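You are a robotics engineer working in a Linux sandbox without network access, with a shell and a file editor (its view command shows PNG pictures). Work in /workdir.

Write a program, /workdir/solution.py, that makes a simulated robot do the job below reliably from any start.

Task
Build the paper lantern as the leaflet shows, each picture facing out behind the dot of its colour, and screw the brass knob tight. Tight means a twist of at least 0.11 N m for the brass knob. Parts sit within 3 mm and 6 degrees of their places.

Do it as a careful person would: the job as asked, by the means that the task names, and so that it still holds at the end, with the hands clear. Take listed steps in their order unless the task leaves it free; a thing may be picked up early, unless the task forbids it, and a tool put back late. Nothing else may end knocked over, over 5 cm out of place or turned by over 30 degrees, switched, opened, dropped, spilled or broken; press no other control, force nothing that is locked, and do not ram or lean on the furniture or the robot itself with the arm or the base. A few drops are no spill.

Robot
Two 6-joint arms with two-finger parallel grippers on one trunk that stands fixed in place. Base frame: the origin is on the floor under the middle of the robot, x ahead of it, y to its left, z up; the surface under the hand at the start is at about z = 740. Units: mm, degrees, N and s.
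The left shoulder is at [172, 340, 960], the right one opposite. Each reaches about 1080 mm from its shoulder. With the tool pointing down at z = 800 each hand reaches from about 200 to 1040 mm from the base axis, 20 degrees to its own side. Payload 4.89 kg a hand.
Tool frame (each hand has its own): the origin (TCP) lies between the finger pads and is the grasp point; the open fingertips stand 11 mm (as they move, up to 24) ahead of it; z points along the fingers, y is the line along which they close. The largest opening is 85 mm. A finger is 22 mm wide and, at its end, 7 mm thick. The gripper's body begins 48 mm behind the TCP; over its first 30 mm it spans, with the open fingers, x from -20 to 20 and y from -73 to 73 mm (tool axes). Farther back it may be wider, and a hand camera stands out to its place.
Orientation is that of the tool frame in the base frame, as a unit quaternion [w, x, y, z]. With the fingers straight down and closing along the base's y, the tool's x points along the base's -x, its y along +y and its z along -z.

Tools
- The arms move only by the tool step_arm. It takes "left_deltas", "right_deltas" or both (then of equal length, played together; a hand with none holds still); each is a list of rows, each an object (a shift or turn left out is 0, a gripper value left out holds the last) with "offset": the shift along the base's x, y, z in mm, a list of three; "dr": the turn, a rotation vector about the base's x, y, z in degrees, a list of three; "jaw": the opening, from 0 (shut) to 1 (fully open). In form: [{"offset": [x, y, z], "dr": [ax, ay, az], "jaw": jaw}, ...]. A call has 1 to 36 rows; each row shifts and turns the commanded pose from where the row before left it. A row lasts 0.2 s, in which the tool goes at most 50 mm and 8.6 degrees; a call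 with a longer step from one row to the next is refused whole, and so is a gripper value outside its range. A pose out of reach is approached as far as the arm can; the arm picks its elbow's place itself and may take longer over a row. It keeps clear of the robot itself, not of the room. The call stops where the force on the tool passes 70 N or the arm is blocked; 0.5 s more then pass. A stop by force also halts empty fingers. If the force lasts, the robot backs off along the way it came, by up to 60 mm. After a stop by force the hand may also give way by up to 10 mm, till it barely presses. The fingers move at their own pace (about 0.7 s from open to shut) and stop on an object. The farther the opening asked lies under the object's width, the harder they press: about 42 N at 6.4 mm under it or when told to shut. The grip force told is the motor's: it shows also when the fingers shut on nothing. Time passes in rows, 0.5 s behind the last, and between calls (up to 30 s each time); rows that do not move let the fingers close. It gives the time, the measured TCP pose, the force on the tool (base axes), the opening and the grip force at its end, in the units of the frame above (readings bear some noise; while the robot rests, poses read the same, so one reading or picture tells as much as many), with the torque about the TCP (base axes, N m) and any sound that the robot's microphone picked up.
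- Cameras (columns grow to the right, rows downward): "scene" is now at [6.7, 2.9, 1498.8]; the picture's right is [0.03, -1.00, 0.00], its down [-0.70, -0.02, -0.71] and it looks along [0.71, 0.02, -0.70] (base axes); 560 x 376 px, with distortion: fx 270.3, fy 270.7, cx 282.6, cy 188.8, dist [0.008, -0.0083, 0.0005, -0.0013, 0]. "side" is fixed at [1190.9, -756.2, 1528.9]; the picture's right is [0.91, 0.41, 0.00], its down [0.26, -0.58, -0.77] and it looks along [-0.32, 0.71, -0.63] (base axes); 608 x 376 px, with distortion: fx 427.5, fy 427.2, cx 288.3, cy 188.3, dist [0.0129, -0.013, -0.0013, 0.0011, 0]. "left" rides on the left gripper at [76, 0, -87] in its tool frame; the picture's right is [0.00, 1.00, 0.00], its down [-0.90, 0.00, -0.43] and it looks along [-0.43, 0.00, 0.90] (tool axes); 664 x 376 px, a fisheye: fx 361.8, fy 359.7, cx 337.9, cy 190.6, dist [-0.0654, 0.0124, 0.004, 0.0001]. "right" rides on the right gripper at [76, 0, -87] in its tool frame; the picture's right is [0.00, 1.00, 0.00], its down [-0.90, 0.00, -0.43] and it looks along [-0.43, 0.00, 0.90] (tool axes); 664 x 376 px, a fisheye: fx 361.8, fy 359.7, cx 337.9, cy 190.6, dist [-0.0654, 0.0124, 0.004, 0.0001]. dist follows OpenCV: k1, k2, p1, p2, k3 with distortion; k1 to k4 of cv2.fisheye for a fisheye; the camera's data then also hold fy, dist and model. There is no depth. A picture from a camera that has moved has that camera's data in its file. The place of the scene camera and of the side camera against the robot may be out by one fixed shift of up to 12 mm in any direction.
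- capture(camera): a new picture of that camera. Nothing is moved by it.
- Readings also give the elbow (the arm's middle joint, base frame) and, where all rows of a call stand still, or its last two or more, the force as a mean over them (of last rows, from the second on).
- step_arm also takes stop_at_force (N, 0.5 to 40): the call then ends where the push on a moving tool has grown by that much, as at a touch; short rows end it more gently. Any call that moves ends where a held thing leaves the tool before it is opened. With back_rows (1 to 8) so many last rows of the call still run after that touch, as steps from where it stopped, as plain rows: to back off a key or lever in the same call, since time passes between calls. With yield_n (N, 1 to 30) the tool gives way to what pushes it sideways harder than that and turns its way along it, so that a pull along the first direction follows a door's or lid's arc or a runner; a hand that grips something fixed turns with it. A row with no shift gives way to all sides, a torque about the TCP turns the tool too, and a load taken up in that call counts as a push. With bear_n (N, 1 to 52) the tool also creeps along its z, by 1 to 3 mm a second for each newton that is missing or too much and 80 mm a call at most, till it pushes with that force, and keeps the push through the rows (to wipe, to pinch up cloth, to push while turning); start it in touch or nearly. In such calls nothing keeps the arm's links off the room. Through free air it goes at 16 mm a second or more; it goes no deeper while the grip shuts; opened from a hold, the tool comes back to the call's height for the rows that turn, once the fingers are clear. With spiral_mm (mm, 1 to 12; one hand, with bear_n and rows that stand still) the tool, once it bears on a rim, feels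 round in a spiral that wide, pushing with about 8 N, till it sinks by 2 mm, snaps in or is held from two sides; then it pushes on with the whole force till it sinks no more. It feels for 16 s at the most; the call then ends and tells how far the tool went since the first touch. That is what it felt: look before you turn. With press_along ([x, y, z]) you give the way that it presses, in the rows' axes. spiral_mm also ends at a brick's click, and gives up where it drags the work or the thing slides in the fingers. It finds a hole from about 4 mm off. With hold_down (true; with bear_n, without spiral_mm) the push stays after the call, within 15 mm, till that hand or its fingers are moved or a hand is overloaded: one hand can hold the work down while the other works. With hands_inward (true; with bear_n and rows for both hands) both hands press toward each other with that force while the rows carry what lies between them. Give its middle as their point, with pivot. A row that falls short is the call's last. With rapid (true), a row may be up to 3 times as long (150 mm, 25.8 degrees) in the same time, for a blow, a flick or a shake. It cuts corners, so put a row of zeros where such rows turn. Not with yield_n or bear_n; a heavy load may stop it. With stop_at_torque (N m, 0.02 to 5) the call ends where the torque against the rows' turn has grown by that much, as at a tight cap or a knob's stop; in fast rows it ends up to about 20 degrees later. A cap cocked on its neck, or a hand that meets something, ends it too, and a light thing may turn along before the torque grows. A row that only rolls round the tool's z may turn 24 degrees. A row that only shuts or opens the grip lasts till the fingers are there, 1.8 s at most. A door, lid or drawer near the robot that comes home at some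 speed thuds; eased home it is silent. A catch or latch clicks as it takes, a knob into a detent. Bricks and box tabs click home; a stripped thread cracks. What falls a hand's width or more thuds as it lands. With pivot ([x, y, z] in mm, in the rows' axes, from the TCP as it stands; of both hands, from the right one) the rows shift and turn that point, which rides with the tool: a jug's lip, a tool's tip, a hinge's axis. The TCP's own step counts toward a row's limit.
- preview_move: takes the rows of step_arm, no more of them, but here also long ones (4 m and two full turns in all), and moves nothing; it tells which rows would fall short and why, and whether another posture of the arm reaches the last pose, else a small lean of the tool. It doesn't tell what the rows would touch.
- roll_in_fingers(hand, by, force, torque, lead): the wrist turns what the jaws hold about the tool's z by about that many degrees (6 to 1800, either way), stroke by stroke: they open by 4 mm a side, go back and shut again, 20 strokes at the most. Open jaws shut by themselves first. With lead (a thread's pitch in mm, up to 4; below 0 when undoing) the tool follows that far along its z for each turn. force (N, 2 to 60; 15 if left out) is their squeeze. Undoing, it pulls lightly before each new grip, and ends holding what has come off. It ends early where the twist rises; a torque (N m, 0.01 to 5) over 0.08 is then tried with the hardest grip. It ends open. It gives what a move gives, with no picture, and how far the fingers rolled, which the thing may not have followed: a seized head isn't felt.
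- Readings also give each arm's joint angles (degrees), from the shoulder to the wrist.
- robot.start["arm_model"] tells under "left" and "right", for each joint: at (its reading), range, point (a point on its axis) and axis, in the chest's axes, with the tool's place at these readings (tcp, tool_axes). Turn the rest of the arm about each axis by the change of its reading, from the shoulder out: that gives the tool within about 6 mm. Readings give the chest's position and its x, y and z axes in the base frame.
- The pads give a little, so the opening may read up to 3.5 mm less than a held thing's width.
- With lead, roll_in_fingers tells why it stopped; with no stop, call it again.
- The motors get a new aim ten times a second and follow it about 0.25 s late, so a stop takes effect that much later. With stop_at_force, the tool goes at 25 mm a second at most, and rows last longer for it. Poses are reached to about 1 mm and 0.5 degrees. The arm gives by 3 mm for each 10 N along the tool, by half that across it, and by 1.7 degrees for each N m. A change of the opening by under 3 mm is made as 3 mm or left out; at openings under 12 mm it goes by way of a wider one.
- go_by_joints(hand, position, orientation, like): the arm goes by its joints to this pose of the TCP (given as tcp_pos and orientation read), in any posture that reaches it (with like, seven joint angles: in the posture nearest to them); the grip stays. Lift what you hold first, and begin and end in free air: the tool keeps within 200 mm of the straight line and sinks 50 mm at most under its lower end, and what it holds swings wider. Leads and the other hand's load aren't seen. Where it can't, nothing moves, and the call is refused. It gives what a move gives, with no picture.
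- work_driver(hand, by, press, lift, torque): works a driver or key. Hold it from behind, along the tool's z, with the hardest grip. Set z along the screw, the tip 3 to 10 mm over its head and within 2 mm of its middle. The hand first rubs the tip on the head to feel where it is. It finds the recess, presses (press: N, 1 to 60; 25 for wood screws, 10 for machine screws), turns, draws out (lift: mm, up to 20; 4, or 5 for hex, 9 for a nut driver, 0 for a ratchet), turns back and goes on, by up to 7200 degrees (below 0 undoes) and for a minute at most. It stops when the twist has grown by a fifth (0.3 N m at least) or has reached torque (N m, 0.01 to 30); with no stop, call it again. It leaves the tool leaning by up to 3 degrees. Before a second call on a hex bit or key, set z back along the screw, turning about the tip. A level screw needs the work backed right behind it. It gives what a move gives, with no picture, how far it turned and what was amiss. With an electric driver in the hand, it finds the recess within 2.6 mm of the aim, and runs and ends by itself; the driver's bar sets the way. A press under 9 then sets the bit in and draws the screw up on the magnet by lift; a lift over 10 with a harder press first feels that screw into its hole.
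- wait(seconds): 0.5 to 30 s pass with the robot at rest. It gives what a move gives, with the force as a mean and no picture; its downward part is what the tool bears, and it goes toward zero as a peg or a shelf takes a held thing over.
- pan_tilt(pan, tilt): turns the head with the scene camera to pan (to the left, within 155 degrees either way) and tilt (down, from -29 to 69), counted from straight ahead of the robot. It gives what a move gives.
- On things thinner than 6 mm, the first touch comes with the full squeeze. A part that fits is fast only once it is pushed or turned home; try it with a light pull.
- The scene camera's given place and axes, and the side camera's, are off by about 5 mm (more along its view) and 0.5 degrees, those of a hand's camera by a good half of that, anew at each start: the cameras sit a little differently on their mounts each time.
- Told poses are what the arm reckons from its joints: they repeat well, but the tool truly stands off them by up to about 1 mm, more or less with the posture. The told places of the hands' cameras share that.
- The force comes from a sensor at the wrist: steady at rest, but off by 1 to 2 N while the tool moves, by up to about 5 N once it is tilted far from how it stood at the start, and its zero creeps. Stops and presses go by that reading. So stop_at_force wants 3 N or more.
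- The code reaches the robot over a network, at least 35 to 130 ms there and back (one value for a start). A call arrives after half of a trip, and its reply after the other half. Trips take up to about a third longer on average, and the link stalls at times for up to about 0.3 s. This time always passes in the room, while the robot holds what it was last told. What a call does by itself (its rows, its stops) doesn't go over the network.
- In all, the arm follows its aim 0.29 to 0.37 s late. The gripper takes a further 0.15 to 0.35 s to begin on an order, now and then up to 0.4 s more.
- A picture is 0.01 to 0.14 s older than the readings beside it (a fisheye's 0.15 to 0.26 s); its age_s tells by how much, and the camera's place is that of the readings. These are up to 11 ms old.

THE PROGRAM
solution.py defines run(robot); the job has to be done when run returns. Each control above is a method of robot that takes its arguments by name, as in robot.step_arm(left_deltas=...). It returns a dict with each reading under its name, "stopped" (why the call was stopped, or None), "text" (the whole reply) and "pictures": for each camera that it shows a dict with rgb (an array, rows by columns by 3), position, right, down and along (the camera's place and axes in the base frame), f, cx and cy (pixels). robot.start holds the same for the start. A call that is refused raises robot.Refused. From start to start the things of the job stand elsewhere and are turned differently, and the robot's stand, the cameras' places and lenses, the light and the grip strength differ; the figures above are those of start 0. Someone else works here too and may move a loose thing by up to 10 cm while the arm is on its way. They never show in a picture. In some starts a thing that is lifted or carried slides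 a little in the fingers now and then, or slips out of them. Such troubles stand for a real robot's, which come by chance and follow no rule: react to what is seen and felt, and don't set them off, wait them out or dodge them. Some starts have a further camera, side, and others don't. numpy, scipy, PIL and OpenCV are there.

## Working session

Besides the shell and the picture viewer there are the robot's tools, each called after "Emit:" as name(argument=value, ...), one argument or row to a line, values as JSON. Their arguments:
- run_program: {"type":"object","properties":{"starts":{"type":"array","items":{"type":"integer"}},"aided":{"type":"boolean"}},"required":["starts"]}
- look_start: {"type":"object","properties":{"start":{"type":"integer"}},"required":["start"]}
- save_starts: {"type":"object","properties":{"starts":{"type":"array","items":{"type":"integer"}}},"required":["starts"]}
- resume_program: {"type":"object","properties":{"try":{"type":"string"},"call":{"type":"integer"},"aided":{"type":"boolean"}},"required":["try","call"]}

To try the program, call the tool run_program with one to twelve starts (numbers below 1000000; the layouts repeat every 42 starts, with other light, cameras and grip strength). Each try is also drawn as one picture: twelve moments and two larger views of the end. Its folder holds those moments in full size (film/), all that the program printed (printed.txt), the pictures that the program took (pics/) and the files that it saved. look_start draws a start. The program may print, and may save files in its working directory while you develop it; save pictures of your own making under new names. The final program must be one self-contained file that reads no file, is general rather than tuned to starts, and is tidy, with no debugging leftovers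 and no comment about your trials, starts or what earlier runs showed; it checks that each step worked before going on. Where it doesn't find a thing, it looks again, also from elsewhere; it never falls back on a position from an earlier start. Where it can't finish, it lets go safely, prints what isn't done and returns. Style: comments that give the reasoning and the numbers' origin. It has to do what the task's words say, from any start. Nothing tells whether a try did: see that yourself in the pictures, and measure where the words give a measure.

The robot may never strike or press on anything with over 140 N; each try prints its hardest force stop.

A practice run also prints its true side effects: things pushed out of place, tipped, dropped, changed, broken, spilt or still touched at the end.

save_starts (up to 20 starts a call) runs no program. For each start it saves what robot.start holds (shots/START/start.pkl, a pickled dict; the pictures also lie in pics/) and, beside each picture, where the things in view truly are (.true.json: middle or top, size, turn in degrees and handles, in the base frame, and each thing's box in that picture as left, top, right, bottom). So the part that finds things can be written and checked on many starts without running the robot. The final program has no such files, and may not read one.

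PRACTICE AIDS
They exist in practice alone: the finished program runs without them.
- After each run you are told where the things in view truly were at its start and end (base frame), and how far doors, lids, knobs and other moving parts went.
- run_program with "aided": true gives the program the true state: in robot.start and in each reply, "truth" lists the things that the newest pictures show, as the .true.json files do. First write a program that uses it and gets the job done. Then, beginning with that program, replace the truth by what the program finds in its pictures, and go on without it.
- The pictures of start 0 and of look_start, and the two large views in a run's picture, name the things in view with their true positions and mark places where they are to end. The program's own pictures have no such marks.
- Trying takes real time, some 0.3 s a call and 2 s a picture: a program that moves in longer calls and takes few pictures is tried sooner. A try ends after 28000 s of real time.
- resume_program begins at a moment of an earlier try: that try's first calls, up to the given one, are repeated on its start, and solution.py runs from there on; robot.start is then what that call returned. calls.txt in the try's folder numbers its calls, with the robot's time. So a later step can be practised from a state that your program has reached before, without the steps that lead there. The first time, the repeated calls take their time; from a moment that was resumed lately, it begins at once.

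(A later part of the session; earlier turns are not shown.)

```bash
cd /workdir/dev; cat src/60_grips.py src/75_watch.py
```

```text
# ----------------------------------------------------------------------------
# Choosing a hand and a grip
# ----------------------------------------------------------------------------

Grip = collections.namedtuple("Grip", "pose cost blind")
Plan = collections.namedtuple("Plan", "cost hand grip goal place")
NO_PLAN = Plan(np.inf, None, None, None, None)
ROUND, SQUARE = range(0, 360, 20), range(0, 360, 90)


def pinch(width, low, lean):
    """The tool's pose in a thing's frame, with the pads over its axis and their lowest corner at the height low."""
    back = 9.0  # the pads bear this far behind the tips
    height = low + back * np.cos(np.radians(lean)) + 11 * abs(np.sin(np.radians(lean)))
    return shift(z=height) @ fingers_down(0, lean) @ shift(z=back - fingertip(width))


def handle(kind, width, squeeze, spare, low, headings, most_lean, offsets=(), spots=(np.eye(4),), best_lean=0):
    """The jaws shut to squeeze under the thing's width and open to spare over it.

    A lean or an offset (along the heading, and up) buys reach at some cost. Leaning back hides
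    the thing's lower end from the camera, which costs more where it has to be fitted in."""
    kind.width, kind.shut, kind.opening, kind.grips = width, max(width - squeeze, 0), width + spare, []
    for spot, heading, (along, up), lean in itertools.product(spots, headings, [(0, 0), *offsets],
                                                              range(-most_lean, most_lean + 1, 5)):
        pose = inv(kind.rest) @ spot @ turn(z=heading) @ shift(along, 0, up) @ pinch(width, low, lean)
        upright_lean = np.degrees(np.arctan2(-pose[2, 0], -pose[2, 2]))
        kind.grips.append(Grip(pose, ((lean - best_lean) / 20) ** 2 + 3 * abs(along) / kind.radius + up / 2,
                               ((upright_lean - np.clip(upright_lean, 0, most_lean)) / 10) ** 2))


# The fingers stay above the candle's ring; they take posts and panels by their upper ends,
# the frame by one bar, the lid by its boss and the knob by its collar. With some lean, the
# camera sees the lower end of a post or panel from the side, which tells better if it has slid.
handle(CANDLE, 38, 6, 24, 14, ROUND, 50, [(-6, 0)])
handle(CHIMNEY, 55, 5, 24, 38, ROUND, 50, [(-6, 0)])
handle(POST, 18, 8, 13, 90, SQUARE, 45, best_lean=10)
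handle(PANEL, 4.2, 5, 16, 86, (0, 180), 60, [(-12, 0), (12, 0), (-12, 7), (12, 7)], best_lean=15)
handle(FRAME, 22, 8, 20, 1.5, (0, 180), 45, [(-22, 0), (22, 0)], [T @ shift(0, 49) for T in QUARTERS])
handle(LID, 26, 8, 20, 13.5, SQUARE, 50)
handle(KNOB, 24.8, 8, 18, 2, ROUND, 35)
handle(LYING_CANDLE, 38, 6, 24, 5, (0, 180), 55, spots=[shift(9)])
handle(LYING_CHIMNEY, 55, 5, 24, 13, (0, 180), 55, spots=[shift(19)])
handle(FALLEN_POST, 18, 8, 18, 2, (0, 180), 55, spots=[shift(x) for x in (36, 0, -36)])
FALLEN_POST.grips += POST.grips + [grip._replace(pose=FALLEN_POST.half_turn @ grip.pose) for grip in POST.grips]
handle(FALLEN_PANEL, 85, 5, 0, 0.5, (0, 180), 55, best_lean=-20)  # by its long edges
handle(LYING_KNOB, 24.8, 8, 18, 2, (), 0)
# On its side the knob is taken from over its tip, with the fingertips a little past its axis. The least angle
# to that axis, 68 degrees, leaves one corner of each finger 1 mm over the table, and the other about level
# with the knob's underside, so that it will clear the lid's boss.
LYING_KNOB.grips = [Grip(shift(5.4, 0, 9.5) @ fingers_down(180, -angle) @ shift(z=-fingertip(24.8)),
                         abs(angle - 103) / 30, (angle - 68) / 6) for angle in range(68, 135, 5)]


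def strain(hand, room, poses, opening):
    """What it costs to stand at these poses with that opening: near the joints' ends, or near other things."""
    joints = [hand.arm.joints(T) for T in poses]
    if any(q is None for q in joints):
        return np.inf
    balls = hand.arm.balls(joints, hand_balls(opening))
    gap = np.min(room.gaps(balls) / np.clip(balls[..., 3] / 12, 1, 4))  # links want more room than fingers
    spare = np.minimum(joints - JOINT_LOW, JOINT_HIGH - joints).min()
    return np.inf if gap < 1 else 6 / gap + 3 * max(1 - spare / 20, 0) ** 2 + abs(joints[0][5]) / 300


def headroom(thing, grip, entry=0.0):
    """How far the tool rises to take its open fingers, or the thing, clear of the place where the thing rests."""
    tips = apply(thing.pose @ grip, [(x, 0, fingertip(thing.kind.opening)) for x in (-11, 11)])[:, 2].min()
    low, high = thing.heights
    return max(high + 14 - tips, LOW_THINGS + 8 - min(low, tips), entry + 15)


def raised(tool, by):
    """The tool's pose so much higher; where it is tilted to a side, along the pads."""
    return shift(*by * unit(UP - tool[2, 1] * tool[:3, 1])) @ tool


class Planner:
    """Plans for one thing among the others as they stand; each tool pose is judged only once."""

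    def __init__(self, bench, thing):
        self.kind, self.known = thing.kind, {}
        self.rooms = {hand: bench.room(hand, thing) for hand in bench.hands}
        grips = [grip._replace(cost=grip.cost + 3 * sum(apart(grip.pose, T)[1] < 20 for T in thing.failed_grips))
                 for grip in thing.kind.grips]
        self.grips = sorted(grips, key=lambda grip: grip.cost)

    def cost_at(self, hand, pose, grip, entry):
        tool = pose @ grip
        key = hand, entry, *np.round(tool[:3], 2).ravel()
            self.known[key] = np.inf
            if abs(tool[2, 1]) < 0.7 and hand.arm.joints(tool) is not None:
                rise = headroom(Thing(self.kind, pose), grip, entry)
                line = [raised(tool, by) for by in (0, rise, rise / 2, 12)]
                self.known[key] = strain(hand, self.rooms[hand], line, self.kind.opening) + 4 * abs(tool[2, 1])

    def cost_to_take(self, pose):
        return min(grip.cost + self.cost_at(hand, pose, grip.pose, 0.0) for grip in self.grips for hand in self.rooms)

    def plan(self, start, places, most=np.inf):
        """The least costly hand, grip and goal for a straight lift from a place and a straight descent into another."""
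        best, goals = NO_PLAN, [(place, goal) for place in places for goal in variants(self.kind, place)]
        for (grip, cost, blind), hand in itertools.product(self.grips, self.rooms):
            if cost < most:
                cost += self.cost_at(hand, start.pose, grip, start.entry)
            for place, goal in goals if cost < most else ():
                total = cost + blind * (place.entry > 0)
                if total < most and total + self.cost_at(hand, goal, grip, place.entry) < most:
                    best = Plan(total + self.cost_at(hand, goal, grip, place.entry), hand, grip, goal, place)
                    most = best.cost
        return best


def variants(kind, place):
    """The poses in a place in which a thing of this kind looks the same."""
    period = (kind.upright if tilt_of(place.pose) < 45 else kind).period
    return [yawed(place.pose, angle) for angle in range(0, 360, period or 20)]


def slots_of(holder):
    _, slots, depth = HOLDERS[holder.kind]
    return [Place(holder.pose @ T, depth, (holder,)) for T in slots]


def sockets_of(base):
    return [Place(base.pose @ T, SOCKET_DEPTH, (base,)) for T in SOCKETS]


def free_spots(bench, thing, kind):
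    """Places on the table for a thing in that form, with room round them and well apart from each other."""
    spots = np.array([(x, y, TABLE + 10) for x in range(450, 851, 25) for y in range(-450, 451, 25)], float)
    balls = np.c_[spots, np.zeros(len(spots))][:, None]
    gaps = bench.room(bench.hands[0], thing, floor=0).clearance(balls) - 1.42 * kind.radius
    # Roomy spots at an easy distance from the robot come first, and among those the nearer ones.
    merit = (np.minimum(gaps, 110) - 0.3 * abs(spots[:, 0] - 650)
             - 0.05 * np.linalg.norm(spots - thing.pose[:3, 3], axis=1))
    merit[gaps <= 15], chosen = -np.inf, []
    while len(chosen) < 6 and merit.max() > -np.inf:
        chosen.append(spots[merit.argmax()])
        merit[np.linalg.norm(spots - chosen[-1], axis=1) < 120] = -np.inf
    return [Place(standing(x, y, TABLE, yaw) @ kind.rest, 0.0, ()) for x, y, _ in chosen
            for yaw in range(0, kind.period or 1, 45)]


def stopovers(bench, thing, kind):
    """Places to put a thing down in that form so as to take it anew: free slots and sockets, or free spots of table."""
    if kind not in (POST, PLAIN_POST, PANEL):
        return free_spots(bench, thing, kind)
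    places = [place for holder in bench.all(*HOLDERS) if HOLDERS[holder.kind][0].name == kind.name
              for place in slots_of(holder)] + sockets_of(*bench.all(BASE)) * (kind is not PANEL)
    turns = {POST: QUARTERS, PLAIN_POST: QUARTERS[:1], PANEL: QUARTERS[::2]}[kind]
    return [place._replace(pose=place.pose @ T) for place in places for T in turns
            if all(apart(place.pose, other.pose)[0] > 20 for other in bench.all(POST, PANEL) if other is not thing)]


def lies_flat(panel):
    return panel.heights[1] < TABLE + 8  # on the lowest of the other things, the frame, it would reach 14 mm


def flattened(panel):
    """The pose in which a fallen panel would lie on the bare table."""
    T = panel.pose @ inv(FALLEN_PANEL.rest)
    return standing(*T[:2, 3], TABLE, yaw_of(T)) @ FALLEN_PANEL.rest


def choose(bench, thing, seat, later=()):
    """The plan for a thing's next move: to its seat, or to a stopover where that makes it much easier.

    later holds the things that will stand in the lantern by the time this one goes in. What has
    fallen over is first stood up somewhere, so that it goes to its seat in the usual grip."""
    if thing.kind is FALLEN_PANEL and not lies_flat(thing):
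        return NO_PLAN
    kind, now, start = thing.kind, Planner(bench, thing), thing.whereabouts
    bench.things += later
    then, places = Planner(bench, thing), stopovers(bench, thing, kind)
    seats = [seat] if kind in (kind.upright, LYING_KNOB) else stopovers(bench, thing, kind.upright)
    del bench.things[len(bench.things) - len(later):]
    best = then.plan(start, seats)
    most = best.cost - 6  # a second pick is worth as much as a lean of 50 degrees
    for place in places:
        second = then.plan(place, seats, most)
        if second.hand:
            first = now.plan(start, [place], most - second.cost)
            if first.hand:
                best, most = first, first.cost + second.cost - 0.5
    return best
# ----------------------------------------------------------------------------
# Keeping track of things at close range
# ----------------------------------------------------------------------------

SEEN = 0.56  # close up, 0.65 and more of a thing's outline lies on edges; 0.5 at most where it is not there


def group_of(bench, thing):
    """The things that move as one with this one, the leading one first, and the kind that they form."""
    holders = [support for support in thing.place.supports if support.kind in HOLDERS]
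    if not holders:
        return [thing], thing.kind
    holder = holders[0]
    parts = [part for part in bench.things if holder in part.place.supports]
    return [holder, *parts], filled(holder.kind, [(part.kind, inv(holder.pose) @ part.pose) for part in parts])


def move_group(group, pose):
    motion = pose @ inv(group[0].pose)
    for thing in group:
        thing.pose = motion @ thing.pose


def confirm(bench, thing, view, reach):
    """Measure the pose of a resting thing anew; raises Lost where the view does not show it there."""
    group, kind = group_of(bench, thing)
    turns = (0, -4, 4) if kind.period and kind.radius < 50 else (0,)
    pose, support = settle(kind, [view], [yawed(group[0].pose, a) for a in turns], reach, bench.blocks(*group))
    if support > SEEN - thing.faint:
        move_group(group, pose)
    if not (follow(bench, thing, [view]) if len(group) > 1 else support > SEEN - thing.faint):
        raise Lost(f"the {thing.name} is not where it was")


def search(bench, thing):
    """Find a thing that has been moved or has fallen: round its last place first, then all over the table."""
    group, kind = group_of(bench, thing)
    others = [other for other in bench.things if other not in group]
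    x, y = group[0].pose[:2, 3]
    reach = 130 + kind.forms[-1].radius  # it may have been moved by 100 mm
    bench.unknown = [cuboid(reach, reach, TABLE, TABLE + np.ptp(thing.heights) + 10, x, y, is_round=True)]
    around = np.array([point for radius in (50, 110) for point in circle(radius, TABLE + 5, x, y)])
    fallen, views = {"post": FALLEN_POST, "panel": FALLEN_PANEL}.get(kind.name), []
    for attempt in range(6):
        if attempt < 4:
            views.append(bench.look_at(around, UP, 330, *group, tried=views))
            area = near(bench, group[0].pose, reach)
        else:
            views += overview(bench, 70 * (attempt - 4))
            area = bench.area
        if not attempt:
            continue
        if fallen:
            (pose, score), form = track_down(bench, thing, fallen, views, area), fallen
        else:
            pose, score, form = max(((*find(form, views, cover(others), area), form) for form in kind.forms),
                                    key=lambda option: option[1])
        if score > SURE:
            break
    else:
        raise Trouble(f"the {thing.name} is nowhere to be seen")
    if apart(group[0].pose, pose)[0] < 6:
        thing.faint = min(thing.faint + 0.07, 0.14)  # it has not moved at all
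    move_group(group, pose)
    bench.unknown = []
    if form is FALLEN_PANEL and lies_flat(thing):
        thing.pose = flattened(thing)
    elif form is FALLEN_PANEL and tilt_of(pose) < 40:
        form = PANEL  # it stands askew, and can be taken in the usual way
        read_picture(bench, thing, views)
    if len(group) == 1:
        thing.kind, thing.place = form, Place(thing.pose, 0.0, ())


def track_down(bench, thing, kind, views, area):
    """Like find, for a fallen post or panel; where its colours are seen, it adds close pictures to the views.

    They also tell which end is the foot: a post's tenon is 2 mm longer there, a panel's bar 6 mm narrower."""
    signs, others = SIGNS[kind], [other for other in bench.things if other is not thing]
    (middle, votes), blocks, close = likely_middle(signs, views, others, area), bench.blocks(thing), []
    if votes < 1.4:
        return middle, 0.0
    for count in (3, 5):
        while len(close) < count:
            close.append(bench.look_at(apply(middle, signs.beside) + 9 * UP, UP, 220, thing, tried=close))
            views.append(close[-1])
        middle, _ = likely_middle(signs, views, others, near(bench, middle, 100))
        (pose, support), lead = fit_fallen(kind, views, middle, blocks), 0.0
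        for view in close:
            seen, _ = refine(signs.body, [view], sweep(signs.body, [view], [pose], 3, blocks), [1, 1, 2, 0.5, 0.5, 1],
                             blocks)
            kept, swapped = (refine(signs.ends, [view], T, [0.2, 0.2, 0.2, 0, 0, 0], blocks, reaches=[1.5])[1]
                             for T in (seen, seen @ kind.half_turn))
            lead += kept - swapped  # 0.2 or more in a good picture
        if abs(lead) > 0.3 and support - 0.3 > SURE:
            break
    return pose @ kind.half_turn if lead < 0 else pose, support - 0.3


def by_the_base(bench, view):
    """Correct a fresh picture's pose, and with it the hand's, by where it shows the fixed base."""
    hand, (base,) = view.hand, bench.all(BASE)
    seen, _ = refine(BASE.shape, [view], base.pose, [1.2, 1.2, 1, 0.15, 0.15, 0.2], bench.blocks(base),
                     reaches=(4, 3, 2, 1.5))
    view.correction = hand.correction = base.pose @ inv(seen) @ hand.correction
    if hand.load:
        hand.load.pose = hand.pose @ inv(hand.grip)
    return view


def follow(bench, part, views):
    """Measure how a part in a holder or in the lantern has shifted within its play; gives whether it was seen."""
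    spreads = [0.7, 0.7, 0.2, 0.5, 0.5, 2] if part.kind in (POST, PANEL) else [1.5, 1.5, 0.5, 0.5, 0.5, 1.5]
    shape, blocks = part.kind.shape, bench.blocks(part)
    leans = (0, -0.7, 0.7, -1.4, 1.4) if part.kind is PANEL else (0,)
    shifted = sweep(shape, views, [part.pose @ turn(x=a) for a in leans], 5, blocks)
    kept, moved = (refine(shape, views, T, spreads, blocks) for T in (part.pose, shifted))
    pose, support = moved if moved[1] > kept[1] + 0.04 else kept
    seen = support > SEEN - part.faint
    if seen:
        part.pose = pose
    return seen


def stands(bench, part, views):
    """Whether a part is seen in its place in the lantern: in these pictures, or else in up to three from elsewhere."""
    pieces = part.kind.shape.pieces[::7]
    points, normals = apply(part.pose, pieces[:, 0]), unit(pieces[:, 2:].sum(1)) @ part.pose[:3, :3].T
    for _ in range(3):
        if views and follow(bench, part, views[-1:]):
            return True
        views.append(by_the_base(bench, bench.look_at(points, normals, 240, tried=views)))
    return follow(bench, part, views[-1:])


def measure_grip(bench, hand, view):
    """Measure how the held thing sits: it can slide down along the pads and swing between them."""
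    thing, blocks = hand.load, bench.blocks(hand.load)
    shape, pads = thing.kind.shape, hand.pose @ shift(z=fingertip(hand.gap) - 9)
    pose, _ = refine(shape, [view], thing.pose, [0, 0.5, 0, 0.7, 0, 0.7], blocks, pads)
    # The camera looks along the pads, so only the edges that run across the picture tell of a slide.
    points, _, normals, lengths = shape.outline(view, inv(view.pose) @ pose, blocks)
    weights = lengths * normals[:, 1] ** 2
    drops, drifts = np.array(list(itertools.product(np.arange(-2, 15, 0.4), np.arange(-1.5, 1.6, 0.5)))).T
    slides = np.outer(drifts, unit(np.cross(pads[:3, 1], UP))) - np.outer(drops, UP)
    hang = np.linalg.norm((pose - pads)[:3, 3] @ pads[:3, ::2])
    options = []
    for angle in np.arange(-16, 16.1, 0.4):
        swung = pads @ turn(y=angle) @ inv(pads) @ pose
        scores = view.edginess(view.pixels(apply(swung, points) + slides[:, None]), normals) @ weights
        # Its weight pulls the thing down, and keeps what hangs far below the pads from swinging.
        scores *= 1 - 0.008 * abs(drops) - 0.06 * abs(drifts) - (0.004 + 0.0009 * hang) * abs(angle)
        options.append((scores.max(), shift(*slides[scores.argmax()]) @ swung))
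    pose, support = refine(shape, [view], max(options, key=lambda option: option[0])[1], [1, 0.5, 1, 0.7, 1.5, 0.7],
                           blocks, pads)
    if support > 0.45:
        thing.pose, hand.grip = pose, inv(pose) @ hand.pose


def sway(place, before):
    """The level motion that takes a place's mouth along with its supports, from their poses `before`."""
    old, new = [], []
    for support, pose in zip(place.supports, before):
        height = place.pose[2, 3] + place.entry - pose[2, 3]
        corners = rectangle(support.kind.radius, support.kind.radius, height)
        old += list(apply(pose, corners) @ [1, 1j, 0])
        new += list(apply(support.pose, corners) @ [1, 1j, 0])
    middle, moved = np.mean(old), np.mean(new)
    angle = np.angle(np.sum((np.array(new) - moved) * np.conj(np.array(old) - middle)), deg=True)
    return standing(moved.real, moved.imag, 0, angle) @ shift(-middle.real, -middle.imag)
```

```bash
cd /workdir/dev; cat src/80_moves.py src/85_knob.py src/89_job.py
```

```text
# ----------------------------------------------------------------------------
# Taking and placing
# ----------------------------------------------------------------------------

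TOUCH = 4.0  # N; the force reading is off by up to 2 N while the tool moves
PRESS = 3.0  # N; the least that the robot can feel for and keep up
# The tightest fit, panel in groove, has 0.6 mm of play to each side: taps 0.9 mm apart cannot miss it.
TAPS = sorted(itertools.product(0.9 * np.arange(-2, 3), repeat=2), key=lambda tap: np.hypot(tap[0], 1.1 * tap[1]))[:21]


def straddle(hand, panel, grip):
    """Get the open jaws, which are only 0.3 mm wider than it, round a panel that lies flat.

    The hand is tilted, so that one finger comes down beside the panel. That one pushes the
    panel along while the hand rolls level about its tip, and so the other one just clears the far edge."""
    level = panel.pose @ grip
    out, tip = level[:3, 1], apply(level, (0, OPEN / 2, fingertip(OPEN)))

    def tilted(angle, aside, height=0.0):
        return shift(*tip + aside * out + height * UP) @ turn(*angle * np.cross(UP, out)) @ shift(*-tip) @ level

    hand.move(tilted(6, 3, 6))
    hand.feel(tilted(6, 3, -4), 1, PRESS)
    height = (hand.pose - tilted(6, 3))[2, 3]
    slide(hand, [tilted(6, -3, height), tilted(0, -5, height)], 1.5)
    panel.pose = shift(*-5 * out) @ panel.pose


def slide(hand, poses, step):
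    """Go through the poses with the fingertips pressing lightly on what is under them."""
    hand.play([{}] + hand.rows(poses, step, 1.0) + [{}, {}], bear_n=PRESS, press_along=[0, 0, -1])


def take(bench, thing, plan):
    """Pick a thing up and lift it clear, looking at it on the way down."""
    hand, kind = plan.hand, thing.kind
    rise = headroom(thing, plan.grip)
    if not bench.travel(hand, raised(thing.pose @ plan.grip, rise), kind.opening):
        raise Trouble(f"there is no free way to the {thing.name}")
    confirm(bench, thing, hand.look(), 8)
    hand.move(raised(thing.pose @ plan.grip, rise - 2))
    if hand.feel(raised(thing.pose @ plan.grip, 8 if kind is FALLEN_PANEL else 3), 5, 1.5 * TOUCH):
        raise Lost(f"the fingers met something on their way to the {thing.name}")
    confirm(bench, thing, hand.look(), 4)
    if kind is FALLEN_PANEL:
        straddle(hand, thing, plan.grip)
    else:
        hand.move(thing.pose @ plan.grip)
    # The closing pads centre the thing and square it up; the other errors stay in the grip.
    error = inv(thing.pose @ plan.grip) @ hand.pose
    hand.jaw(kind.shut)
    if not hand.holds(thing):
        raise Lost(f"the fingers closed to {hand.gap:.0f} mm, not on the {thing.name}")
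    hand.load, hand.grip = thing, plan.grip @ shift(error[0, 3], 0, error[2, 3]) @ turn(y=rotvec(error)[1])
    rise = headroom(thing, plan.grip, thing.place.entry)
    thing.place, thing.faint = Place(thing.pose, 0.0, ()), 0.0
    if hand.feel(raised(thing.pose @ hand.grip, rise), 5, 20):
        raise Trouble(f"the {thing.name} does not come free")


def aim(bench, hand, place, goal):
    """Look at the held thing and at its place; gives the pose in which it should meet the place's mouth."""
    if hand.load.kind is FALLEN_PANEL:
        return goal  # the camera faces the panel and cannot tell how far off it or the slot is
    in_lantern = any(support.kind not in HOLDERS for support in place.supports)
    view = by_the_base(bench, hand.look()) if in_lantern else hand.look()
    measure_grip(bench, hand, view)
    before = [support.place.pose if in_lantern else support.pose for support in place.supports]
    for support in place.supports:
        if support.kind in HOLDERS:
            with contextlib.suppress(Lost):  # a leaning hand sees too little of it
                confirm(bench, support, view, 4)
        elif support.kind is not BASE:
            follow(bench, support, [view])
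    return sway(place, before) @ goal if place.supports else goal


def feel_in(hand, mouth, goal, entry, rim):
    """Lower the held thing through the mouth of its place, which it would meet at the height rim over the goal.

    Gives whether it went in. Its height rests on the measured grip, so it only serves to tell rim from floor."""
    def lower(pose, to, step, force):
        return hand.feel(shift(z=to) @ pose @ hand.grip, step, force)

    def height():
        return hand.load.pose[2, 3] - goal[2, 3]

    # Each short step takes out the error that the one before has left.
    if any(lower(mouth, *stage, TOUCH) for stage in ((rim + 4, 5), (rim + 2, 1), (max(entry - 8, -3), 1))):
        if entry and height() > max(rim - entry / 2, entry - 4):
            return False
    if height() > 15:
        lower(goal, 4, 5, 3 * TOUCH)  # grooves rub
    for _ in range(2):
        if height() > 1 or apart(hand.load.pose, goal)[0] > 1.5:
            lower(goal, -3, 1, 1.5 * TOUCH)
    return not entry or height() < rim - entry / 2


def has_caught(bench, hand, lid):
    """Whether the held knob has caught on its thread: then a light pull takes the lid along."""
    low = hand.pose
    pose, _ = refine(LID.shape, [hand.look()], lid.pose, [1.5, 1.5, 1.5, 0.5, 0.5, 1], bench.blocks(lid))
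    # The lid stays in the frame, into which it sinks by 7 mm. The first move may only take the push off.
    for _ in range(2):
        hand.move(shift(z=4) @ low)
    view = hand.look()
    stayed, came = (refine(LID.shape, [view], T, [0.5, 0.5, 0.3, 0.3, 0.3, 0.3], bench.blocks(lid), reaches=[1.5])[1]
                    for T in (pose, shift(*(hand.pose - low)[:3, 3]) @ pose))
    if stayed > came + 0.1:
        return False
    hand.feel(shift(z=-3) @ low, 1, TOUCH)
    return True


def let_go(hand):
    """Open the fingers and rise clear of what they held."""
    thing, hand.load = hand.load, None
    hand.jaw(thing.kind.opening)
    if thing.kind is FALLEN_PANEL:
        hand.move(shift(*-8 * thing.pose[:3, 1]) @ hand.pose)  # the open jaws would still rub on its edges
    hand.rise(headroom(thing, hand.grip))


def put(bench, hand, place, goal):
    """Carry the held thing to a place, feel it in and let go."""
    thing = hand.load
    if not bench.travel(hand, shift(z=headroom(Thing(thing.kind, goal), hand.grip, place.entry)) @ goal @ hand.grip):
        raise Trouble(f"there is no free way for the {thing.name}")
    highest = -np.inf  # of the tool at a touch, which shows a slide that the pictures have missed
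    for count, (a, b) in enumerate(TAPS[:1] + TAPS):
        if count % 5 == 1 or not count:
            mouth = aim(bench, hand, place, goal)
        rim = place.entry + np.clip(highest - (goal @ hand.grip)[2, 3] - place.entry, 0, 12)
        tap = shift(b, a)
        if thing.kind.upright is PANEL:
            # Along its own plane a panel is led by the posts' tapered tops, and a holder's slot is 4 mm too long.
            tap = shift(y=a) @ (turn(z=np.degrees(b / PITCH)) if len(place.supports) == 2 else shift(3 * b))
        entered = feel_in(hand, mouth @ tap, goal @ tap, place.entry, rim)
        if place.supports and place.supports[0].kind is LID:
            entered = has_caught(bench, hand, *place.supports)  # the knob sinks too little for its height to tell
        if entered:
            let_go(hand)
            thing.rest_in(place._replace(pose=goal))
            return
        highest = max(highest, hand.pose[2, 3])
        hand.rise(max(highest, (goal @ hand.grip)[2, 3] + rim) + 7 - hand.pose[2, 3])
    raise Trouble(f"the {thing.name} does not go in")


def check_fit(bench, hand, part):
    """Look at a part that has just been put in, and at what holds it; raises Lost if it does not stand there."""
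    view = by_the_base(bench, hand.look())
    for support in part.place.supports:
        if support.kind is not BASE and support.kind not in HOLDERS:
            follow(bench, support, [view])
    if not stands(bench, part, [view]):
        part.place = Place(part.pose, 0.0, ())
        raise Lost(f"the {part.name} is not seen where it was put")


def set_down(bench, hand):
    """Put what a hand still holds on a free spot of the table."""
    planner = Planner(bench, hand.load)
    options = [(planner.cost_at(hand, goal, hand.grip, 0.0), place, goal)
               for place in free_spots(bench, hand.load, hand.load.kind) for goal in variants(hand.load.kind, place)]
    cost, place, goal = min(options, key=lambda option: option[0], default=(np.inf, None, None))
    if cost == np.inf:
        raise Trouble(f"there is no free spot for the {hand.load.name}")
    put(bench, hand, place, goal)


def rake_strokes(bench, thing, tool):
    """The free strokes (first and last pose of the tool) that draw a thing 55 mm along with the tool's lower corner."""
    (_, (half_width, half_thickness, _), _), *_ = tool.kind.solids
    # The corner goes into the frame's opening, behind the lid's boss, and behind any other thing.
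    behind, height = {FRAME: (-20, 3), LID: (27, 15)}.get(thing.kind, (thing.kind.radius + 8, 3))
    room = bench.room(bench.hands[0], thing, tool, floor=0)
    for azimuth, tilt, flip in itertools.product(range(120, 241, 15), (-35, -20, 20, 35), (90, -90)):
        way = turn(z=azimuth)[:3, 0]
        corner = thing.pose[:3, 3] - (behind + half_thickness) * way
        first = (standing(*corner[:2], TABLE + height, azimuth + flip)
                 @ turn(y=tilt) @ shift(-np.sign(tilt) * half_width))
        swept = [shift(*by * way) for by in (15, 35, 55)]
        if min(room.clearance(np.array([filling(kind, T @ pose) for T in swept])).min()
               for kind, pose in ((tool.kind, first), (thing.kind, thing.pose))) > 20:
            yield first, shift(*65 * way) @ first, swept[-1] @ thing.pose


def rake(bench, thing):
    """Draw a thing nearer that lies just out of reach, with a post or panel that is then put back in its holder.

    Gives whether there was a way to do so."""
    best, picker = (np.inf,), Planner(bench, thing)
    for tool in bench.things:
        if len(group_of(bench, tool)[0]) > 1 and len(group_of(bench, thing)[0]) == 1:
            planner, origin = Planner(bench, tool), tool.whereabouts
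            for first, last, drawn in rake_strokes(bench, thing, tool):
                cost = picker.cost_to_take(drawn)
                plan = planner.plan(origin, [Place(first, 1.0, ())], best[0] - cost) if cost < best[0] else NO_PLAN
                if plan.hand and planner.cost_at(plan.hand, last, plan.grip, 1.0) < np.inf:
                    best = plan.cost + cost, tool, origin, plan, last, drawn
    if best[0] == np.inf:
        return False
    _, tool, origin, plan, last, drawn = best
    hand = plan.hand
    try:
        take(bench, tool, plan)
        above = shift(z=headroom(Thing(tool.kind, plan.goal), hand.grip))
        if bench.travel(hand, above @ plan.goal @ hand.grip):
            measure_grip(bench, hand, hand.look())
            if not hand.feel(plan.goal @ hand.grip, 3, TOUCH):
                hand.feel(last @ hand.grip, 3, 1.5 * TOUCH)
                thing.pose = drawn
                hand.move(between(hand.pose, plan.goal @ hand.grip, 0.1))
            hand.move(above @ hand.pose, step=12)
        put(bench, hand, origin, origin.pose)
    except Trouble as trouble:
        recover(bench, hand, tool, trouble, origin, origin)
    search(bench, thing)
    return True


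def drag(bench, panel):
    """Draw a fallen panel flat and into the open, with the shut fingers on its rim; gives whether there was a way."""
    if panel.kind.upright is not PANEL or panel.place.supports:
        return False
    panel.kind = FALLEN_PANEL
    planner, room, flat = Planner(bench, panel), bench.room(bench.hands[0], panel, floor=0), flattened(panel)
    tools = [standing(*spot, yaw_of(flat) + heading) @ pinch(0, 2, lean) for heading in SQUARE
             for spot in apply(panel.pose, [(0, 0, 8), (0, 0, 100), (-35, 0, 54), (35, 0, 54)])
             for lean in (0, -30, 30, -50)]
    ways, best = [], (np.inf,)
    for azimuth, distance in itertools.product(range(0, 360, 15), (40, 80, 120, 170)):
        way = distance * turn(z=azimuth)[:3, 0]
        gaps = room.gaps(np.array([filling(PANEL, shift(*share * way) @ flat) for share in np.linspace(0, 1, 12)]))
        overlaps = np.maximum(2 - gaps, 0).sum(1)
        if gaps[-1].min() > 10 and overlaps.max() <= 1.2 * overlaps[0]:
            ways.append((planner.cost_to_take(shift(*way) @ flat) + distance / 60 + 30 / gaps[-1].min(), way))
    for (cost, way), hand, tool in itertools.product(sorted(ways, key=lambda option: option[0]), bench.hands, tools):
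        # Pressed where it is high, a leaning panel would tip.
        drop = max(apply(tool, (0, 0, fingertip(0)))[2] - TABLE - 4, 0)
        if cost + drop / 5 < best[0]:
            line = [shift(z=60) @ tool] + [shift(*share * (way - drop * UP / 2)) @ tool for share in (0, 0.3, 0.7, 1)]
            cost += drop / 5 + strain(hand, planner.rooms[hand], line, 0.0)
            best = min(best, (cost, hand, tool, way), key=lambda option: option[0])
    if best[0] == np.inf or not bench.travel(best[1], shift(z=60) @ best[2], 0.0):
        return False
    _, hand, tool, way = best
    if hand.feel(shift(z=6) @ tool, 5, TOUCH) or hand.feel(shift(z=-6) @ tool, 1, PRESS):
        slide(hand, [shift(*way) @ hand.pose], 6)
    hand.rise(70)
    panel.pose = shift(*way) @ flat
    search(bench, panel)
    return True


def recover(bench, hand, thing, trouble, origin, target):
    """After a failed move from one place to another: put a held thing back, or find one that is lost."""
    print(f"Trying again: {trouble}.")
    if hand.load:
        try:
            put(bench, hand, origin, origin.pose)
        except Lost as further:
            trouble = further
    if not isinstance(trouble, Lost):
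        return
    hand.jaw(thing.kind.opening)
    hand.rise(np.clip(thing.heights[1] + 50 - hand.pose[2, 3], 20, max(TABLE + 230 - hand.pose[2, 3], 20)))
    if len(group_of(bench, thing)[0]) == 1:
        kind, spot = thing.kind, thing.pose[:2, 3]
        for place in (origin, target):
            # Over the mouth of a place it may just have slid in; the arm goes on by two rows or so before it stops.
            if place.supports and np.linalg.norm(place.pose[:2, 3] - spot) < 100:
                thing.rest_in(place)
                if stands(bench, thing, []):
                    return
        thing.kind = kind
        thing.rest_in(Place(standing(*spot, TABLE) @ kind.rest, 0.0, ()))
    search(bench, thing)


def install(bench, thing, seat, later=()):
    """Bring a thing to its seat and see that it stands there. With `later`, only as far as a stopover."""
    for _ in range(10):
        plan = choose(bench, thing, seat, later)
        if not plan.hand and (drag(bench, thing) or rake(bench, thing)):
            continue
        if later and (plan.place is seat or not plan.hand):
            return
        if not plan.hand:
            raise Trouble(f"no hand can bring the {thing.name} to its place")
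        origin, form = thing.whereabouts, thing.kind
        try:
            take(bench, thing, plan)
            put(bench, plan.hand, plan.place, plan.goal)
            if plan.place.supports:
                check_fit(bench, plan.hand, thing)
        except Trouble as trouble:
            if not isinstance(trouble, Lost):
                thing.failed_grips.append(plan.grip)
            recover(bench, plan.hand, thing, trouble, origin, plan.place._replace(pose=plan.goal))
        if thing.kind is PLAIN_POST:
            read_grooves(bench, thing, [])
        elif (form, thing.kind) == (FALLEN_PANEL, PANEL):
            read_picture(bench, thing, [])
        for goal in variants(thing.kind, seat):
            if thing.place.supports == seat.supports and np.all(np.less(apart(thing.pose, goal), 10)):
                thing.place = seat._replace(pose=goal)
                return
    raise Trouble(f"the {thing.name} could not be put in")
# ----------------------------------------------------------------------------
# Screwing the knob on
# ----------------------------------------------------------------------------

THREAD, TURNS = 1.0, 6  # mm a turn, and turns from the thread's start to the lid, as measured
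# N m. On the lid the twist rises to a level of 0.15 to 0.2, over the 0.11 that is asked, and
# about 15 degrees on it climbs by 0.1 a degree. The reading is good to about 0.03.
SEATED, FIRM = 0.14, 0.24


def wrist_stroke(bench, knob):
    """A hand, and its grips from the start to the end of a clockwise stroke round the lantern's axis.

    No stroke is near a half turn, so each new grip centres the wobbly lantern in another direction."""
    planner, axis, options = Planner(bench, knob), knob.place.pose @ shift(z=-THREAD * TURNS), []
    for hand, lean, span, first in itertools.product(bench.hands, range(0, 36, 5), (270, 120, 90, 60),
                                                     range(0, 360, 15)):
        grips = [turn(z=a) @ pinch(KNOB.width, 3, lean) for a in np.arange(first, first - span - 1, -7.5)]
        cost = max(planner.cost_at(hand, axis, grip, 0.0) for grip in grips[::2])
        stroke = [axis @ grip for grip in grips]
        # No joint may jump on the way.
        if cost < np.inf and np.abs(np.diff([hand.arm.joints(T) for T in stroke[::2]], axis=0)).max() < 40:
            options.append((cost / 3 + lean / 10 + 240 / span, hand, stroke))
    if not options:
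        raise Trouble("no hand can turn the knob")
    return min(options, key=lambda option: option[0])[1:]


def tighten(hand, stroke, zero):
    """Turn degree by degree, as the twist cannot be stopped in time in a quick row; gives whether it is tight."""
    poses = [between(A, B, share) for A, B in zip(stroke[:7], stroke[1:]) for share in np.arange(7) / 7]
    twists = []
    for A, B in zip(poses, poses[1:]):
        # From pose to pose and not from the measured one, whose errors would add up against the held knob.
        hand.play([{"offset": list((B - A)[:3, 3]), "dr": list(rotvec(B @ inv(A)))}])
        twists.append(hand.torque[2] - zero)
        if twists[-1] > FIRM or len(twists) > 20 and min(twists[-20:]) > SEATED:
            return True
    return False


def spin(hand, stroke, pace):
    """Turn through a stroke at this pace (degrees a row); gives whether the twist has risen on the way."""
    # The hand sinks a little more than the thread, which presses the knob on with about 2 N.
    sinking = [shift(z=-z) @ T for z, T in zip(np.linspace(0, 1, len(stroke)), stroke)]
    return bool(hand.play(hand.rows(sinking[1:], angle=pace), stop_at_torque=0.08))


def turn_back(hand, stroke):
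    here = np.argmin([apart(hand.pose, T)[1] for T in stroke])
    if np.allclose(stroke[0][:3, 2], -UP):
        # Only the last joint turns, so the way back may be quick.
        hand.play(hand.rows(stroke[:here + 1:3][::-1], angle=25) + [{}, {}], rapid=True)
    else:
        hand.move(*stroke[here::-1])
    if apart(hand.pose, stroke[0])[0] > 1.5:
        hand.move(stroke[0])


def reach_knob(bench, hand, knob, grip):
    """Bring the open fingers down round the knob; gives whether it was seen there and nothing was in their way."""
    if not bench.travel(hand, shift(z=headroom(knob, inv(knob.pose) @ grip)) @ grip, KNOB.opening):
        raise Trouble("there is no free way to the knob")
    return (follow(bench, knob, [by_the_base(bench, hand.look())])
            and not hand.feel(shift(*(knob.pose - knob.place.pose)[:2, 3]) @ grip, 5, TOUCH))


def screw(bench, knob):
    """Turn the knob from above, stroke by stroke, until it is tight."""
    hand, stroke = wrist_stroke(bench, knob)
    for attempt in itertools.count():
        if reach_knob(bench, hand, knob, stroke[0]):
            break
        hand.rise(30)
        if attempt == 2:
            raise Trouble("the fingers do not get round the knob")
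        if not stands(bench, knob, []):
            seat = knob.place
            search(bench, knob)
            install(bench, knob, seat)
    span, seated, tight = 7.5 * (len(stroke) - 1), False, False
    for turned in np.arange(0, 2 * TURNS * 360, span):
        zero = hand.torque[2]
        hand.jaw(KNOB.shut)
        held = hand.holds(knob)
        if held and seated:
            seated, tight = False, tighten(hand, stroke, zero)
        elif held:
            seated = spin(hand, stroke, 8.0 if turned + span < TURNS * 360 - 40 else 2.6)
        hand.jaw(KNOB.opening)
        if tight or not held:
            break
        turn_back(hand, stroke)
    hand.rise(60)
    if not tight:
        raise Trouble("the knob does not get tight")
    knob.pose = knob.place.pose @ shift(z=-THREAD * TURNS)
    knob.place = knob.whereabouts
# ----------------------------------------------------------------------------
# The job
# ----------------------------------------------------------------------------

PANEL_ORDER = ("green", "purple", "red", "yellow")
STEPS = ("candle", "chimney", *["post"] * 4, *(f"{colour} panel" for colour in PANEL_ORDER), "frame", "lid", "knob",
         "tightening the knob", "the last check")


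def build(bench, dots, undone):
    """The leaflet's steps. Heights and the depths of the fits are from the kit's measured sizes."""
    base, candle, chimney, frame, lid, knob = (bench.all(kind)[0] for kind in (
        BASE, CANDLE, CHIMNEY, FRAME, LID, LYING_KNOB))
    posts, panels = bench.all(POST), {panel.name: panel for panel in bench.all(PANEL)}
    # The far sockets come first, and of two the one that is farther from the holder: no post is then in the way.
    sockets = sorted(sockets_of(base), key=lambda place: -4 * place.pose[0, 3] - apart(place.pose, posts[0].pose)[0])
    sides = {colour: base.pose @ dots[colour] @ turn(z=90) @ shift(0, -PITCH, BASE_TOP) for colour in PANEL_ORDER}
    top = {frame: Place(base.pose @ shift(z=128), 9.0, tuple(posts)),
           lid: Place(base.pose @ shift(z=131.5), 7.0, (frame,)),
           knob: Place(base.pose @ shift(z=163), 4.0, (lid,))}

    def step(thing, seat):
        install(bench, thing, seat)
        undone.remove(thing.name)

    # A part that the grown lantern would put out of reach is fetched nearer while it can be.
    later = [Thing(POST, place.pose) for place in sockets] + [Thing(PANEL, pose) for pose in sides.values()]
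    for thing, seat in top.items():
        install(bench, thing, seat, later)
        later = later + [Thing(thing.kind, seat.pose)]
    for thing in (candle, chimney):
        step(thing, Place(base.pose @ shift(z=18.5), 8.0, (base,)))
    loose = list(posts)
    for socket in sockets:
        loose.sort(key=lambda post: Planner(bench, post).plan(post.whereabouts, [socket]).cost)
        step(loose.pop(0), socket)
    for colour, side in sides.items():
        beside = sorted(posts, key=lambda post: apart(post.pose, side)[0])[:2]
        step(panels[f"{colour} panel"], Place(side, 110.5, tuple(beside)))
    for thing, seat in top.items():
        step(thing, seat)
    screw(bench, knob)
    undone.remove("tightening the knob")


def inspect(bench):
    """Look at the finished lantern from three sides; raises Trouble if a part is not seen to sit in its place."""
    axis, views = bench.all(BASE)[0].pose, []
    points = apply(axis, [point for z in (20, 100, 170) for point in circle(60, z)])
    normals = unit(points - apply(axis, (0, 0, 50)))
    for _ in range(3):
        views.append(by_the_base(bench, bench.look_at(points, normals, 280, tried=views)))
    # The panels hide candle and chimney, which were seen in place and which the ring holds.
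    for part in bench.all(POST, PANEL, FRAME, LID, KNOB):
        if not (follow(bench, part, views) or stands(bench, part, [])):
            raise Trouble(f"the {part.name} is not seen in its place")
        distance, angle = apart(part.pose, part.place.pose)
        if distance > 3 or angle > 6:
            raise Trouble(f"the {part.name} is {distance:.1f} mm and {angle:.0f} degrees out of place")


def run(robot):
    bench, undone = Bench(robot), list(STEPS)
    try:
        build(bench, survey(bench), undone)
        inspect(bench)
        print("The lantern is built and its knob is tight.")
    except (Trouble, robot.Refused) as trouble:
        print(f"Stopped: {trouble}. Not done: {', '.join(undone)}.")
    for hand in sorted(bench.hands, key=lambda hand: hand.load is None):
        try:
            if hand.load:
                set_down(bench, hand)
            bench.park(hand)
        except (Trouble, robot.Refused) as trouble:
            print(f"The {hand.name} arm stays where it is: {trouble}.")
```

```bash
cd /workdir/dev; cat src/70_survey.py; cat drops.sh; cat ed.py
```

```text
# ----------------------------------------------------------------------------
# Looking over the table
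# ----------------------------------------------------------------------------

SURE = 0.27  # things that are well seen score 0.3 to 0.8 in find, look-alikes up to 0.2
# Measured tints of the panels' plain backs, and the hues (angles from that tint) of the dots and pictures.
PLAIN = np.array([0.22, -0.01])
HUES = {"green": 200, "purple": 80, "red": 10, "yellow": -82}


def walls_at(right, left):
    return [cuboid(1500, 100, 0, 2500, y=y) for y in (right - 100, left + 100)]


def overview(bench, aside=0):
    """Pictures from high up that cover the table about twice over, each hand taking its own half."""
    views = []
    for hand in bench.hands:
        # The forearm stands 175 mm farther out than the hand, and a wall may be as near as 590 mm.
        for x, y, z, lean in ((520, 140, 1120, -10), (730, 140, 1075, -5),
                              (760, 380, 1075, -10), (500, 380, 1110, -10)):
            if bench.travel(hand, shift(x - aside, (y - abs(aside)) * hand.arm.side, z) @ fingers_down(0, lean), OPEN):
                views.append(hand.look())
    return views


def table_area(views):
    """Where the middle of a thing can be: 20 mm within the green top's far edge and ends.

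    The floor beyond them has the colour of the holders."""
    x, y = np.meshgrid(np.arange(500.0, 1400, 10), np.arange(-900.0, 901, 10), indexing="ij")
    points, green = np.stack([x.ravel(), y.ravel(), np.full(x.size, TABLE)], -1), np.zeros(x.size, bool)
    for view in views:
        green |= view.shows(points) & (view.shares(points, ["table"]) > 0.5)
    green = green.reshape(x.shape)
    depths, widths = x[green.mean(1) > 0.15, 0], y[0, green.mean(0) > 0.17]
    return 250, depths.max(initial=1000) - 20, widths.min(initial=-560) + 20, widths.max(initial=560) - 20


def cover(things):
    """Boxes that keep the things, with some room round them, out of a search for something else."""
    return [(T, half + 8) for thing in things for T, half, _ in thing.solids]


def near(bench, pose, reach):
    """The part of the table's area that lies within reach of a pose."""
    low, high = np.reshape(bench.area, (2, 2)).T
    return np.clip(pose[:2, 3] + [[-reach], [reach]], low, high).T.ravel()


def discover(bench, kind):
    """The pose of a thing not yet known. What shows faintly is looked at from nearer, then the table from elsewhere."""
    for attempt, aside in enumerate((-50, 70, 120, None)):
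        pose, score = find(kind, bench.views, cover(bench.things), bench.area)
        if kind is LEAFLET:
            score *= 1.5  # it is seen from behind and partly, and nothing else is like it
        elif 0.08 < score < SURE:
            view = bench.look_at(np.array(circle(kind.radius + 20, TABLE + 10, *pose[:2, 3])), UP, 250 + kind.radius)
            pose, score = find(kind, [view], cover(bench.things), near(bench, pose, 40))
        if score > SURE - 0.02 * attempt:
            return pose
        if aside is not None:
            bench.views += overview(bench, aside)
    raise Trouble(f"no {kind.name} is to be seen")


def circle_base(bench, hand, base):
    """Five pictures of the base. The more the tool's turn differs between them, the more they tell."""
    options = bench.viewpoints(hand, [aimed(apply(base.pose, (0, 0, BASE_TOP)), *aim) for aim in itertools.product(
        (280, 310, 350), range(0, 360, 30), (-20, 0, 20))])
    poses = [min(options, key=lambda T: apart(T, fingers_down())[1] + T[2, 3] / 4)] if options else []
    while 0 < len(poses) < 5:
        poses.append(max(options, key=lambda T: min(min(apart(T, other)[1], 100) + 50 * np.linalg.norm(
            T[:3, 2] - other[:3, 2]) for other in poses) - T[2, 3] / 4))
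    return [hand.look() for T in sorted(poses, key=lambda T: hand.arm.joints(T)[5]) if bench.travel(hand, T, OPEN)]


def calibrate(hand, base, views):
    """Measure how the camera sits on the hand from its pictures of the base; gives the base's pose for this arm."""
    sights = []
    for view in views:
        if view.hand is hand and view.shows(apply(base.pose, rectangle(66, 66, BASE_TOP))).all():
            ray = unit(base.pose[:3, 3] - view.pose[:3, 3])
            pose = sweep(BASE.shape, [view], [shift(*depth * ray) @ base.pose @ turn(z=a) for a in range(-4, 5, 2)
                                              for depth in range(-8, 9, 4)], 14)
            for _ in range(2):
                pose, support = refine(BASE.shape, [view], pose, [5, 5, 5, 2, 2, 2], reaches=(4, 3, 2, 1.5))
            if support > 0.6:
                sights.append((view.told, inv(view.pose) @ pose))
    if len(sights) < 4:
        raise Trouble(f"the {hand.name} camera does not get a good sight of the base")

    def misfits(values):
        """Six values move the camera and six the base. Each misfit is divided by what may be expected of it."""
        rows = [values / [4, 4, 4, 0.4, 0.4, 0.4, 20, 20, 1, 0.1, 0.1, 10]]
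        for told, seen in sights:
            error = inv(base.pose @ small_move(values[6:])) @ told @ small_move(values[:6]) @ seen
            rows += [error[:3, 3] / 0.7, rotvec(error) / [0.25, 0.25, 0.1] / (np.linalg.norm(seen[:3, 3]) / 300) ** 2]
        return np.concatenate(rows)

    values = optimize.least_squares(misfits, np.zeros(12), loss="soft_l1").x
    hand.camera_error = small_move(values[:6])
    return base.pose @ shift(*values[6:9]) @ turn(z=values[11])


def colour_at(views, points, normal, blocks):
    """The tint of a flat patch, counted from the plain one, and how well it was seen (1 is a good sight)."""
    total, weight = np.zeros(2), 1e-6
    for view in views:
        facing = unit(view.pose[:3, 3] - points.mean(0)) @ normal
        seen = view.shows(points, blocks)
        if facing > 0.2 and seen.mean() > 0.3:
            worth = seen.mean() ** 2 * min(facing / 0.5, 1) * 300 / np.linalg.norm(view.pose[:3, 3] - points.mean(0))
            total += worth * (sample(view.tints, view.pixels(points[seen])[None])[0, :, :2].mean(0) - PLAIN)
            weight += worth
    return total / weight, weight


def name_colours(tints):
    """The four colours' names, shared out over four tints so that the hues agree best."""
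    hues = np.radians(list(HUES.values()))
    match = unit(np.array(tints)) @ [np.cos(hues), np.sin(hues)]
    return [list(HUES)[k] for k in optimize.linear_sum_assignment(match, maximize=True)[1]]


def read_dots(base, views):
    """For each colour, the turn from the base's x to its dot."""
    tints = [colour_at(views, apply(base.pose @ T, circle(2.5, DOT[2], DOT[0])), UP, [])[0] for T in QUARTERS]
    return dict(zip(name_colours(tints), QUARTERS))


def read_picture(bench, panel, views):
    """Turn a panel's pose so that its picture faces along -y; gives the picture's tint."""
    window = [(x, -2.2, z) for x in range(-30, 31, 4) for z in range(28, 91, 4)]
    faces = [(apply(panel.pose @ T, window), -(panel.pose @ T)[:3, 1]) for T in QUARTERS[::2]]
    tried = []
    for _ in range(5):
        tints, weights = zip(*(colour_at(views, *face, bench.blocks(panel)) for face in faces))
        # Pictures lie 0.25 and more from the plain tint, backs under 0.08.
        strengths = np.linalg.norm(tints, axis=1)
        front = np.argmax(strengths)
        if strengths[front] > 0.13 and weights[front] > 0.5:
            panel.pose = panel.pose @ QUARTERS[2 * front]
            return tints[front]
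        points, normal = faces[front if strengths[front] > 0.13 else np.argmin(weights)]
        tried.append(bench.look_at(points, normal, 250, panel, tried=tried))
        views.append(tried[-1])
    raise Trouble("a panel's picture cannot be made out")


def dark_line(view, face, blocks):
    """For a post's face at +x of this pose: how much darker (log) a line near its middle is, and its width (pixels)."""
    points = apply(face, [[(9, y, z) for y in range(-7, 8)] for z in range(30, 119, 4)])
    seen = view.shows(points.reshape(-1, 3), blocks).reshape(points.shape[:2]).all(1)
    if seen.sum() < 6 or (view.pose[:3, 3] - points[0, 0]) @ face[:3, 0] < 0:
        return 0.0, 0.0
    pixels = view.pixels(points[seen])
    profile = np.median(sample(view.tints, pixels)[..., 2], 0)
    across = unit(pixels[-1, 7] - pixels[0, 7])[::-1] * [1, -1]
    return (max(min(profile[:k].max(), profile[k + 1:].max()) - profile[k] for k in range(4, 11)),
            np.median(abs((pixels[:, -1] - pixels[:, 0]) @ across)))


def read_grooves(bench, post, views):
    """Turn a post's pose so that its grooves face along x and y. Of two opposite faces just one has a groove."""
    blocks, votes, tried, fresh = bench.blocks(post), np.zeros(4), [], list(views)
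    while True:
        for view in fresh:
            pose = sweep(post.kind.shape, [view], [post.pose], 4, blocks)
            pose, support = refine(post.kind.shape, [view], pose, [1, 1, 0, 0, 0, 1], blocks)
            if support > 0.55:
                # Grain makes lines up to 0.24, from close by under 0.15. Most grooves make 0.5 and more.
                darkness, width = np.transpose([dark_line(view, pose @ T, blocks) for T in QUARTERS])
                votes += np.clip((darkness - 0.24) / 0.25, 0, 1) - 0.4 * ((width > 16) & (darkness < 0.15))
        way = votes[:2] - votes[2:]
        if abs(way).min() > 1.1 or len(tried) == 6:
            break
        faces = np.array([post.pose @ T for k, T in enumerate(QUARTERS) if abs(way[k % 2]) <= 1.1])
        points = np.concatenate([apply(face, [(9.5, 0, z) for z in range(30, 119, 20)]) for face in faces])
        fresh = [bench.look_at(points, np.repeat(faces[:, :3, 0], 5, 0), 210, tried=tried)]
        tried += fresh
        views += fresh
    if abs(way).min() < 0.35:
        raise Trouble("a post's grooves cannot be made out")
    post.kind, post.pose = POST, post.pose @ turn(z=np.degrees(np.arctan2(*np.sign(way)[::-1])) - 45)


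def survey(bench):
    """Find every thing, which way the posts and panels face, and the dots; gives the dots."""
    for hand in bench.hands:
        hand.rise(max(1110 - hand.pose[2, 3], 0))
    # Until it is found, the leaflet, 270 mm high, may stand anywhere before the robot.
    bench.unknown, bench.walls = [cuboid(535, 420, TABLE, TABLE + 270, x=765)], walls_at(-590, 590)
    bench.views = overview(bench)
    bench.area = table_area(bench.views)
    bench.walls = walls_at(bench.area[2] - 50, bench.area[3] + 50)  # a wall may stand behind either end of the table
    for kind in (BASE, LEAFLET):
        bench.things.append(Thing(kind, discover(bench, kind)))
    base, leaflet = bench.things
    bench.unknown = [slab(TABLE + 140)]  # no part is taller than a post in its holder
    close = [view for hand in bench.hands[::-1] for view in circle_base(bench, hand, base)]
    poses = [calibrate(hand, base, close + bench.views) for hand in bench.hands]
    base.pose = between(*poses, 0.5)
    base.pose[2, 3] = TABLE
    base.place = Place(base.pose, 0.0, ())
    for hand, pose in zip(bench.hands, poses):
        hand.arm_error = shift(*(base.pose - pose)[:3, 3])
    leaflet.pose = settle(LEAFLET, bench.views, [leaflet.pose @ turn(z=a) for a in (0, -1, 1)], 8, [])[0]
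    for kind, part in ((POST_HOLDER, PLAIN_POST), (PANEL_HOLDER, PANEL), (PANEL_HOLDER, PANEL)):
        holder = Thing(kind, discover(bench, filled(kind, [(part, T) for T in HOLDERS[kind][1]])))
        bench.things += [holder] + [Thing(part, place.pose, place) for place in slots_of(holder)]
    for kind in (FRAME, LID, CANDLE, CHIMNEY, LYING_KNOB):
        bench.things.append(Thing(kind, discover(bench, kind)))
    bench.unknown = []
    views, bench.views = bench.views, []
    for post in bench.all(PLAIN_POST):
        read_grooves(bench, post, views)
    panels = bench.all(PANEL)
    for panel, colour in zip(panels, name_colours([read_picture(bench, panel, views) for panel in panels])):
        panel.name = f"{colour} panel"
    return read_dots(base, close)
#!/bin/bash
for d in /workdir/runs/$1*; do echo "--- $d"; grep -h -E 'DROP|GAVE|found|== choose|ends|find_post|!! (take|put|tell|search)|leant|RAKE' $d/log.txt | awk '/DROP/{p=1} p' | sed -e 's/T\[[a-z]* d/d/' -e 's/  */ /g' | cut -c1-${2:-120}; done
def sub(f,a,b):
    p='/workdir/dev/src/'+f; s=open(p).read(); assert s.count(a)==1,(f,a,s.count(a)); open(p,'w').write(s.replace(a,b))
def rep(f,start,end,new):
    p='/workdir/dev/src/'+f; s=open(p).read(); a=s.index(start); b=s.index(end,a) if end else len(s); open(p,'w').write(s[:a]+new+s[b:])
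```

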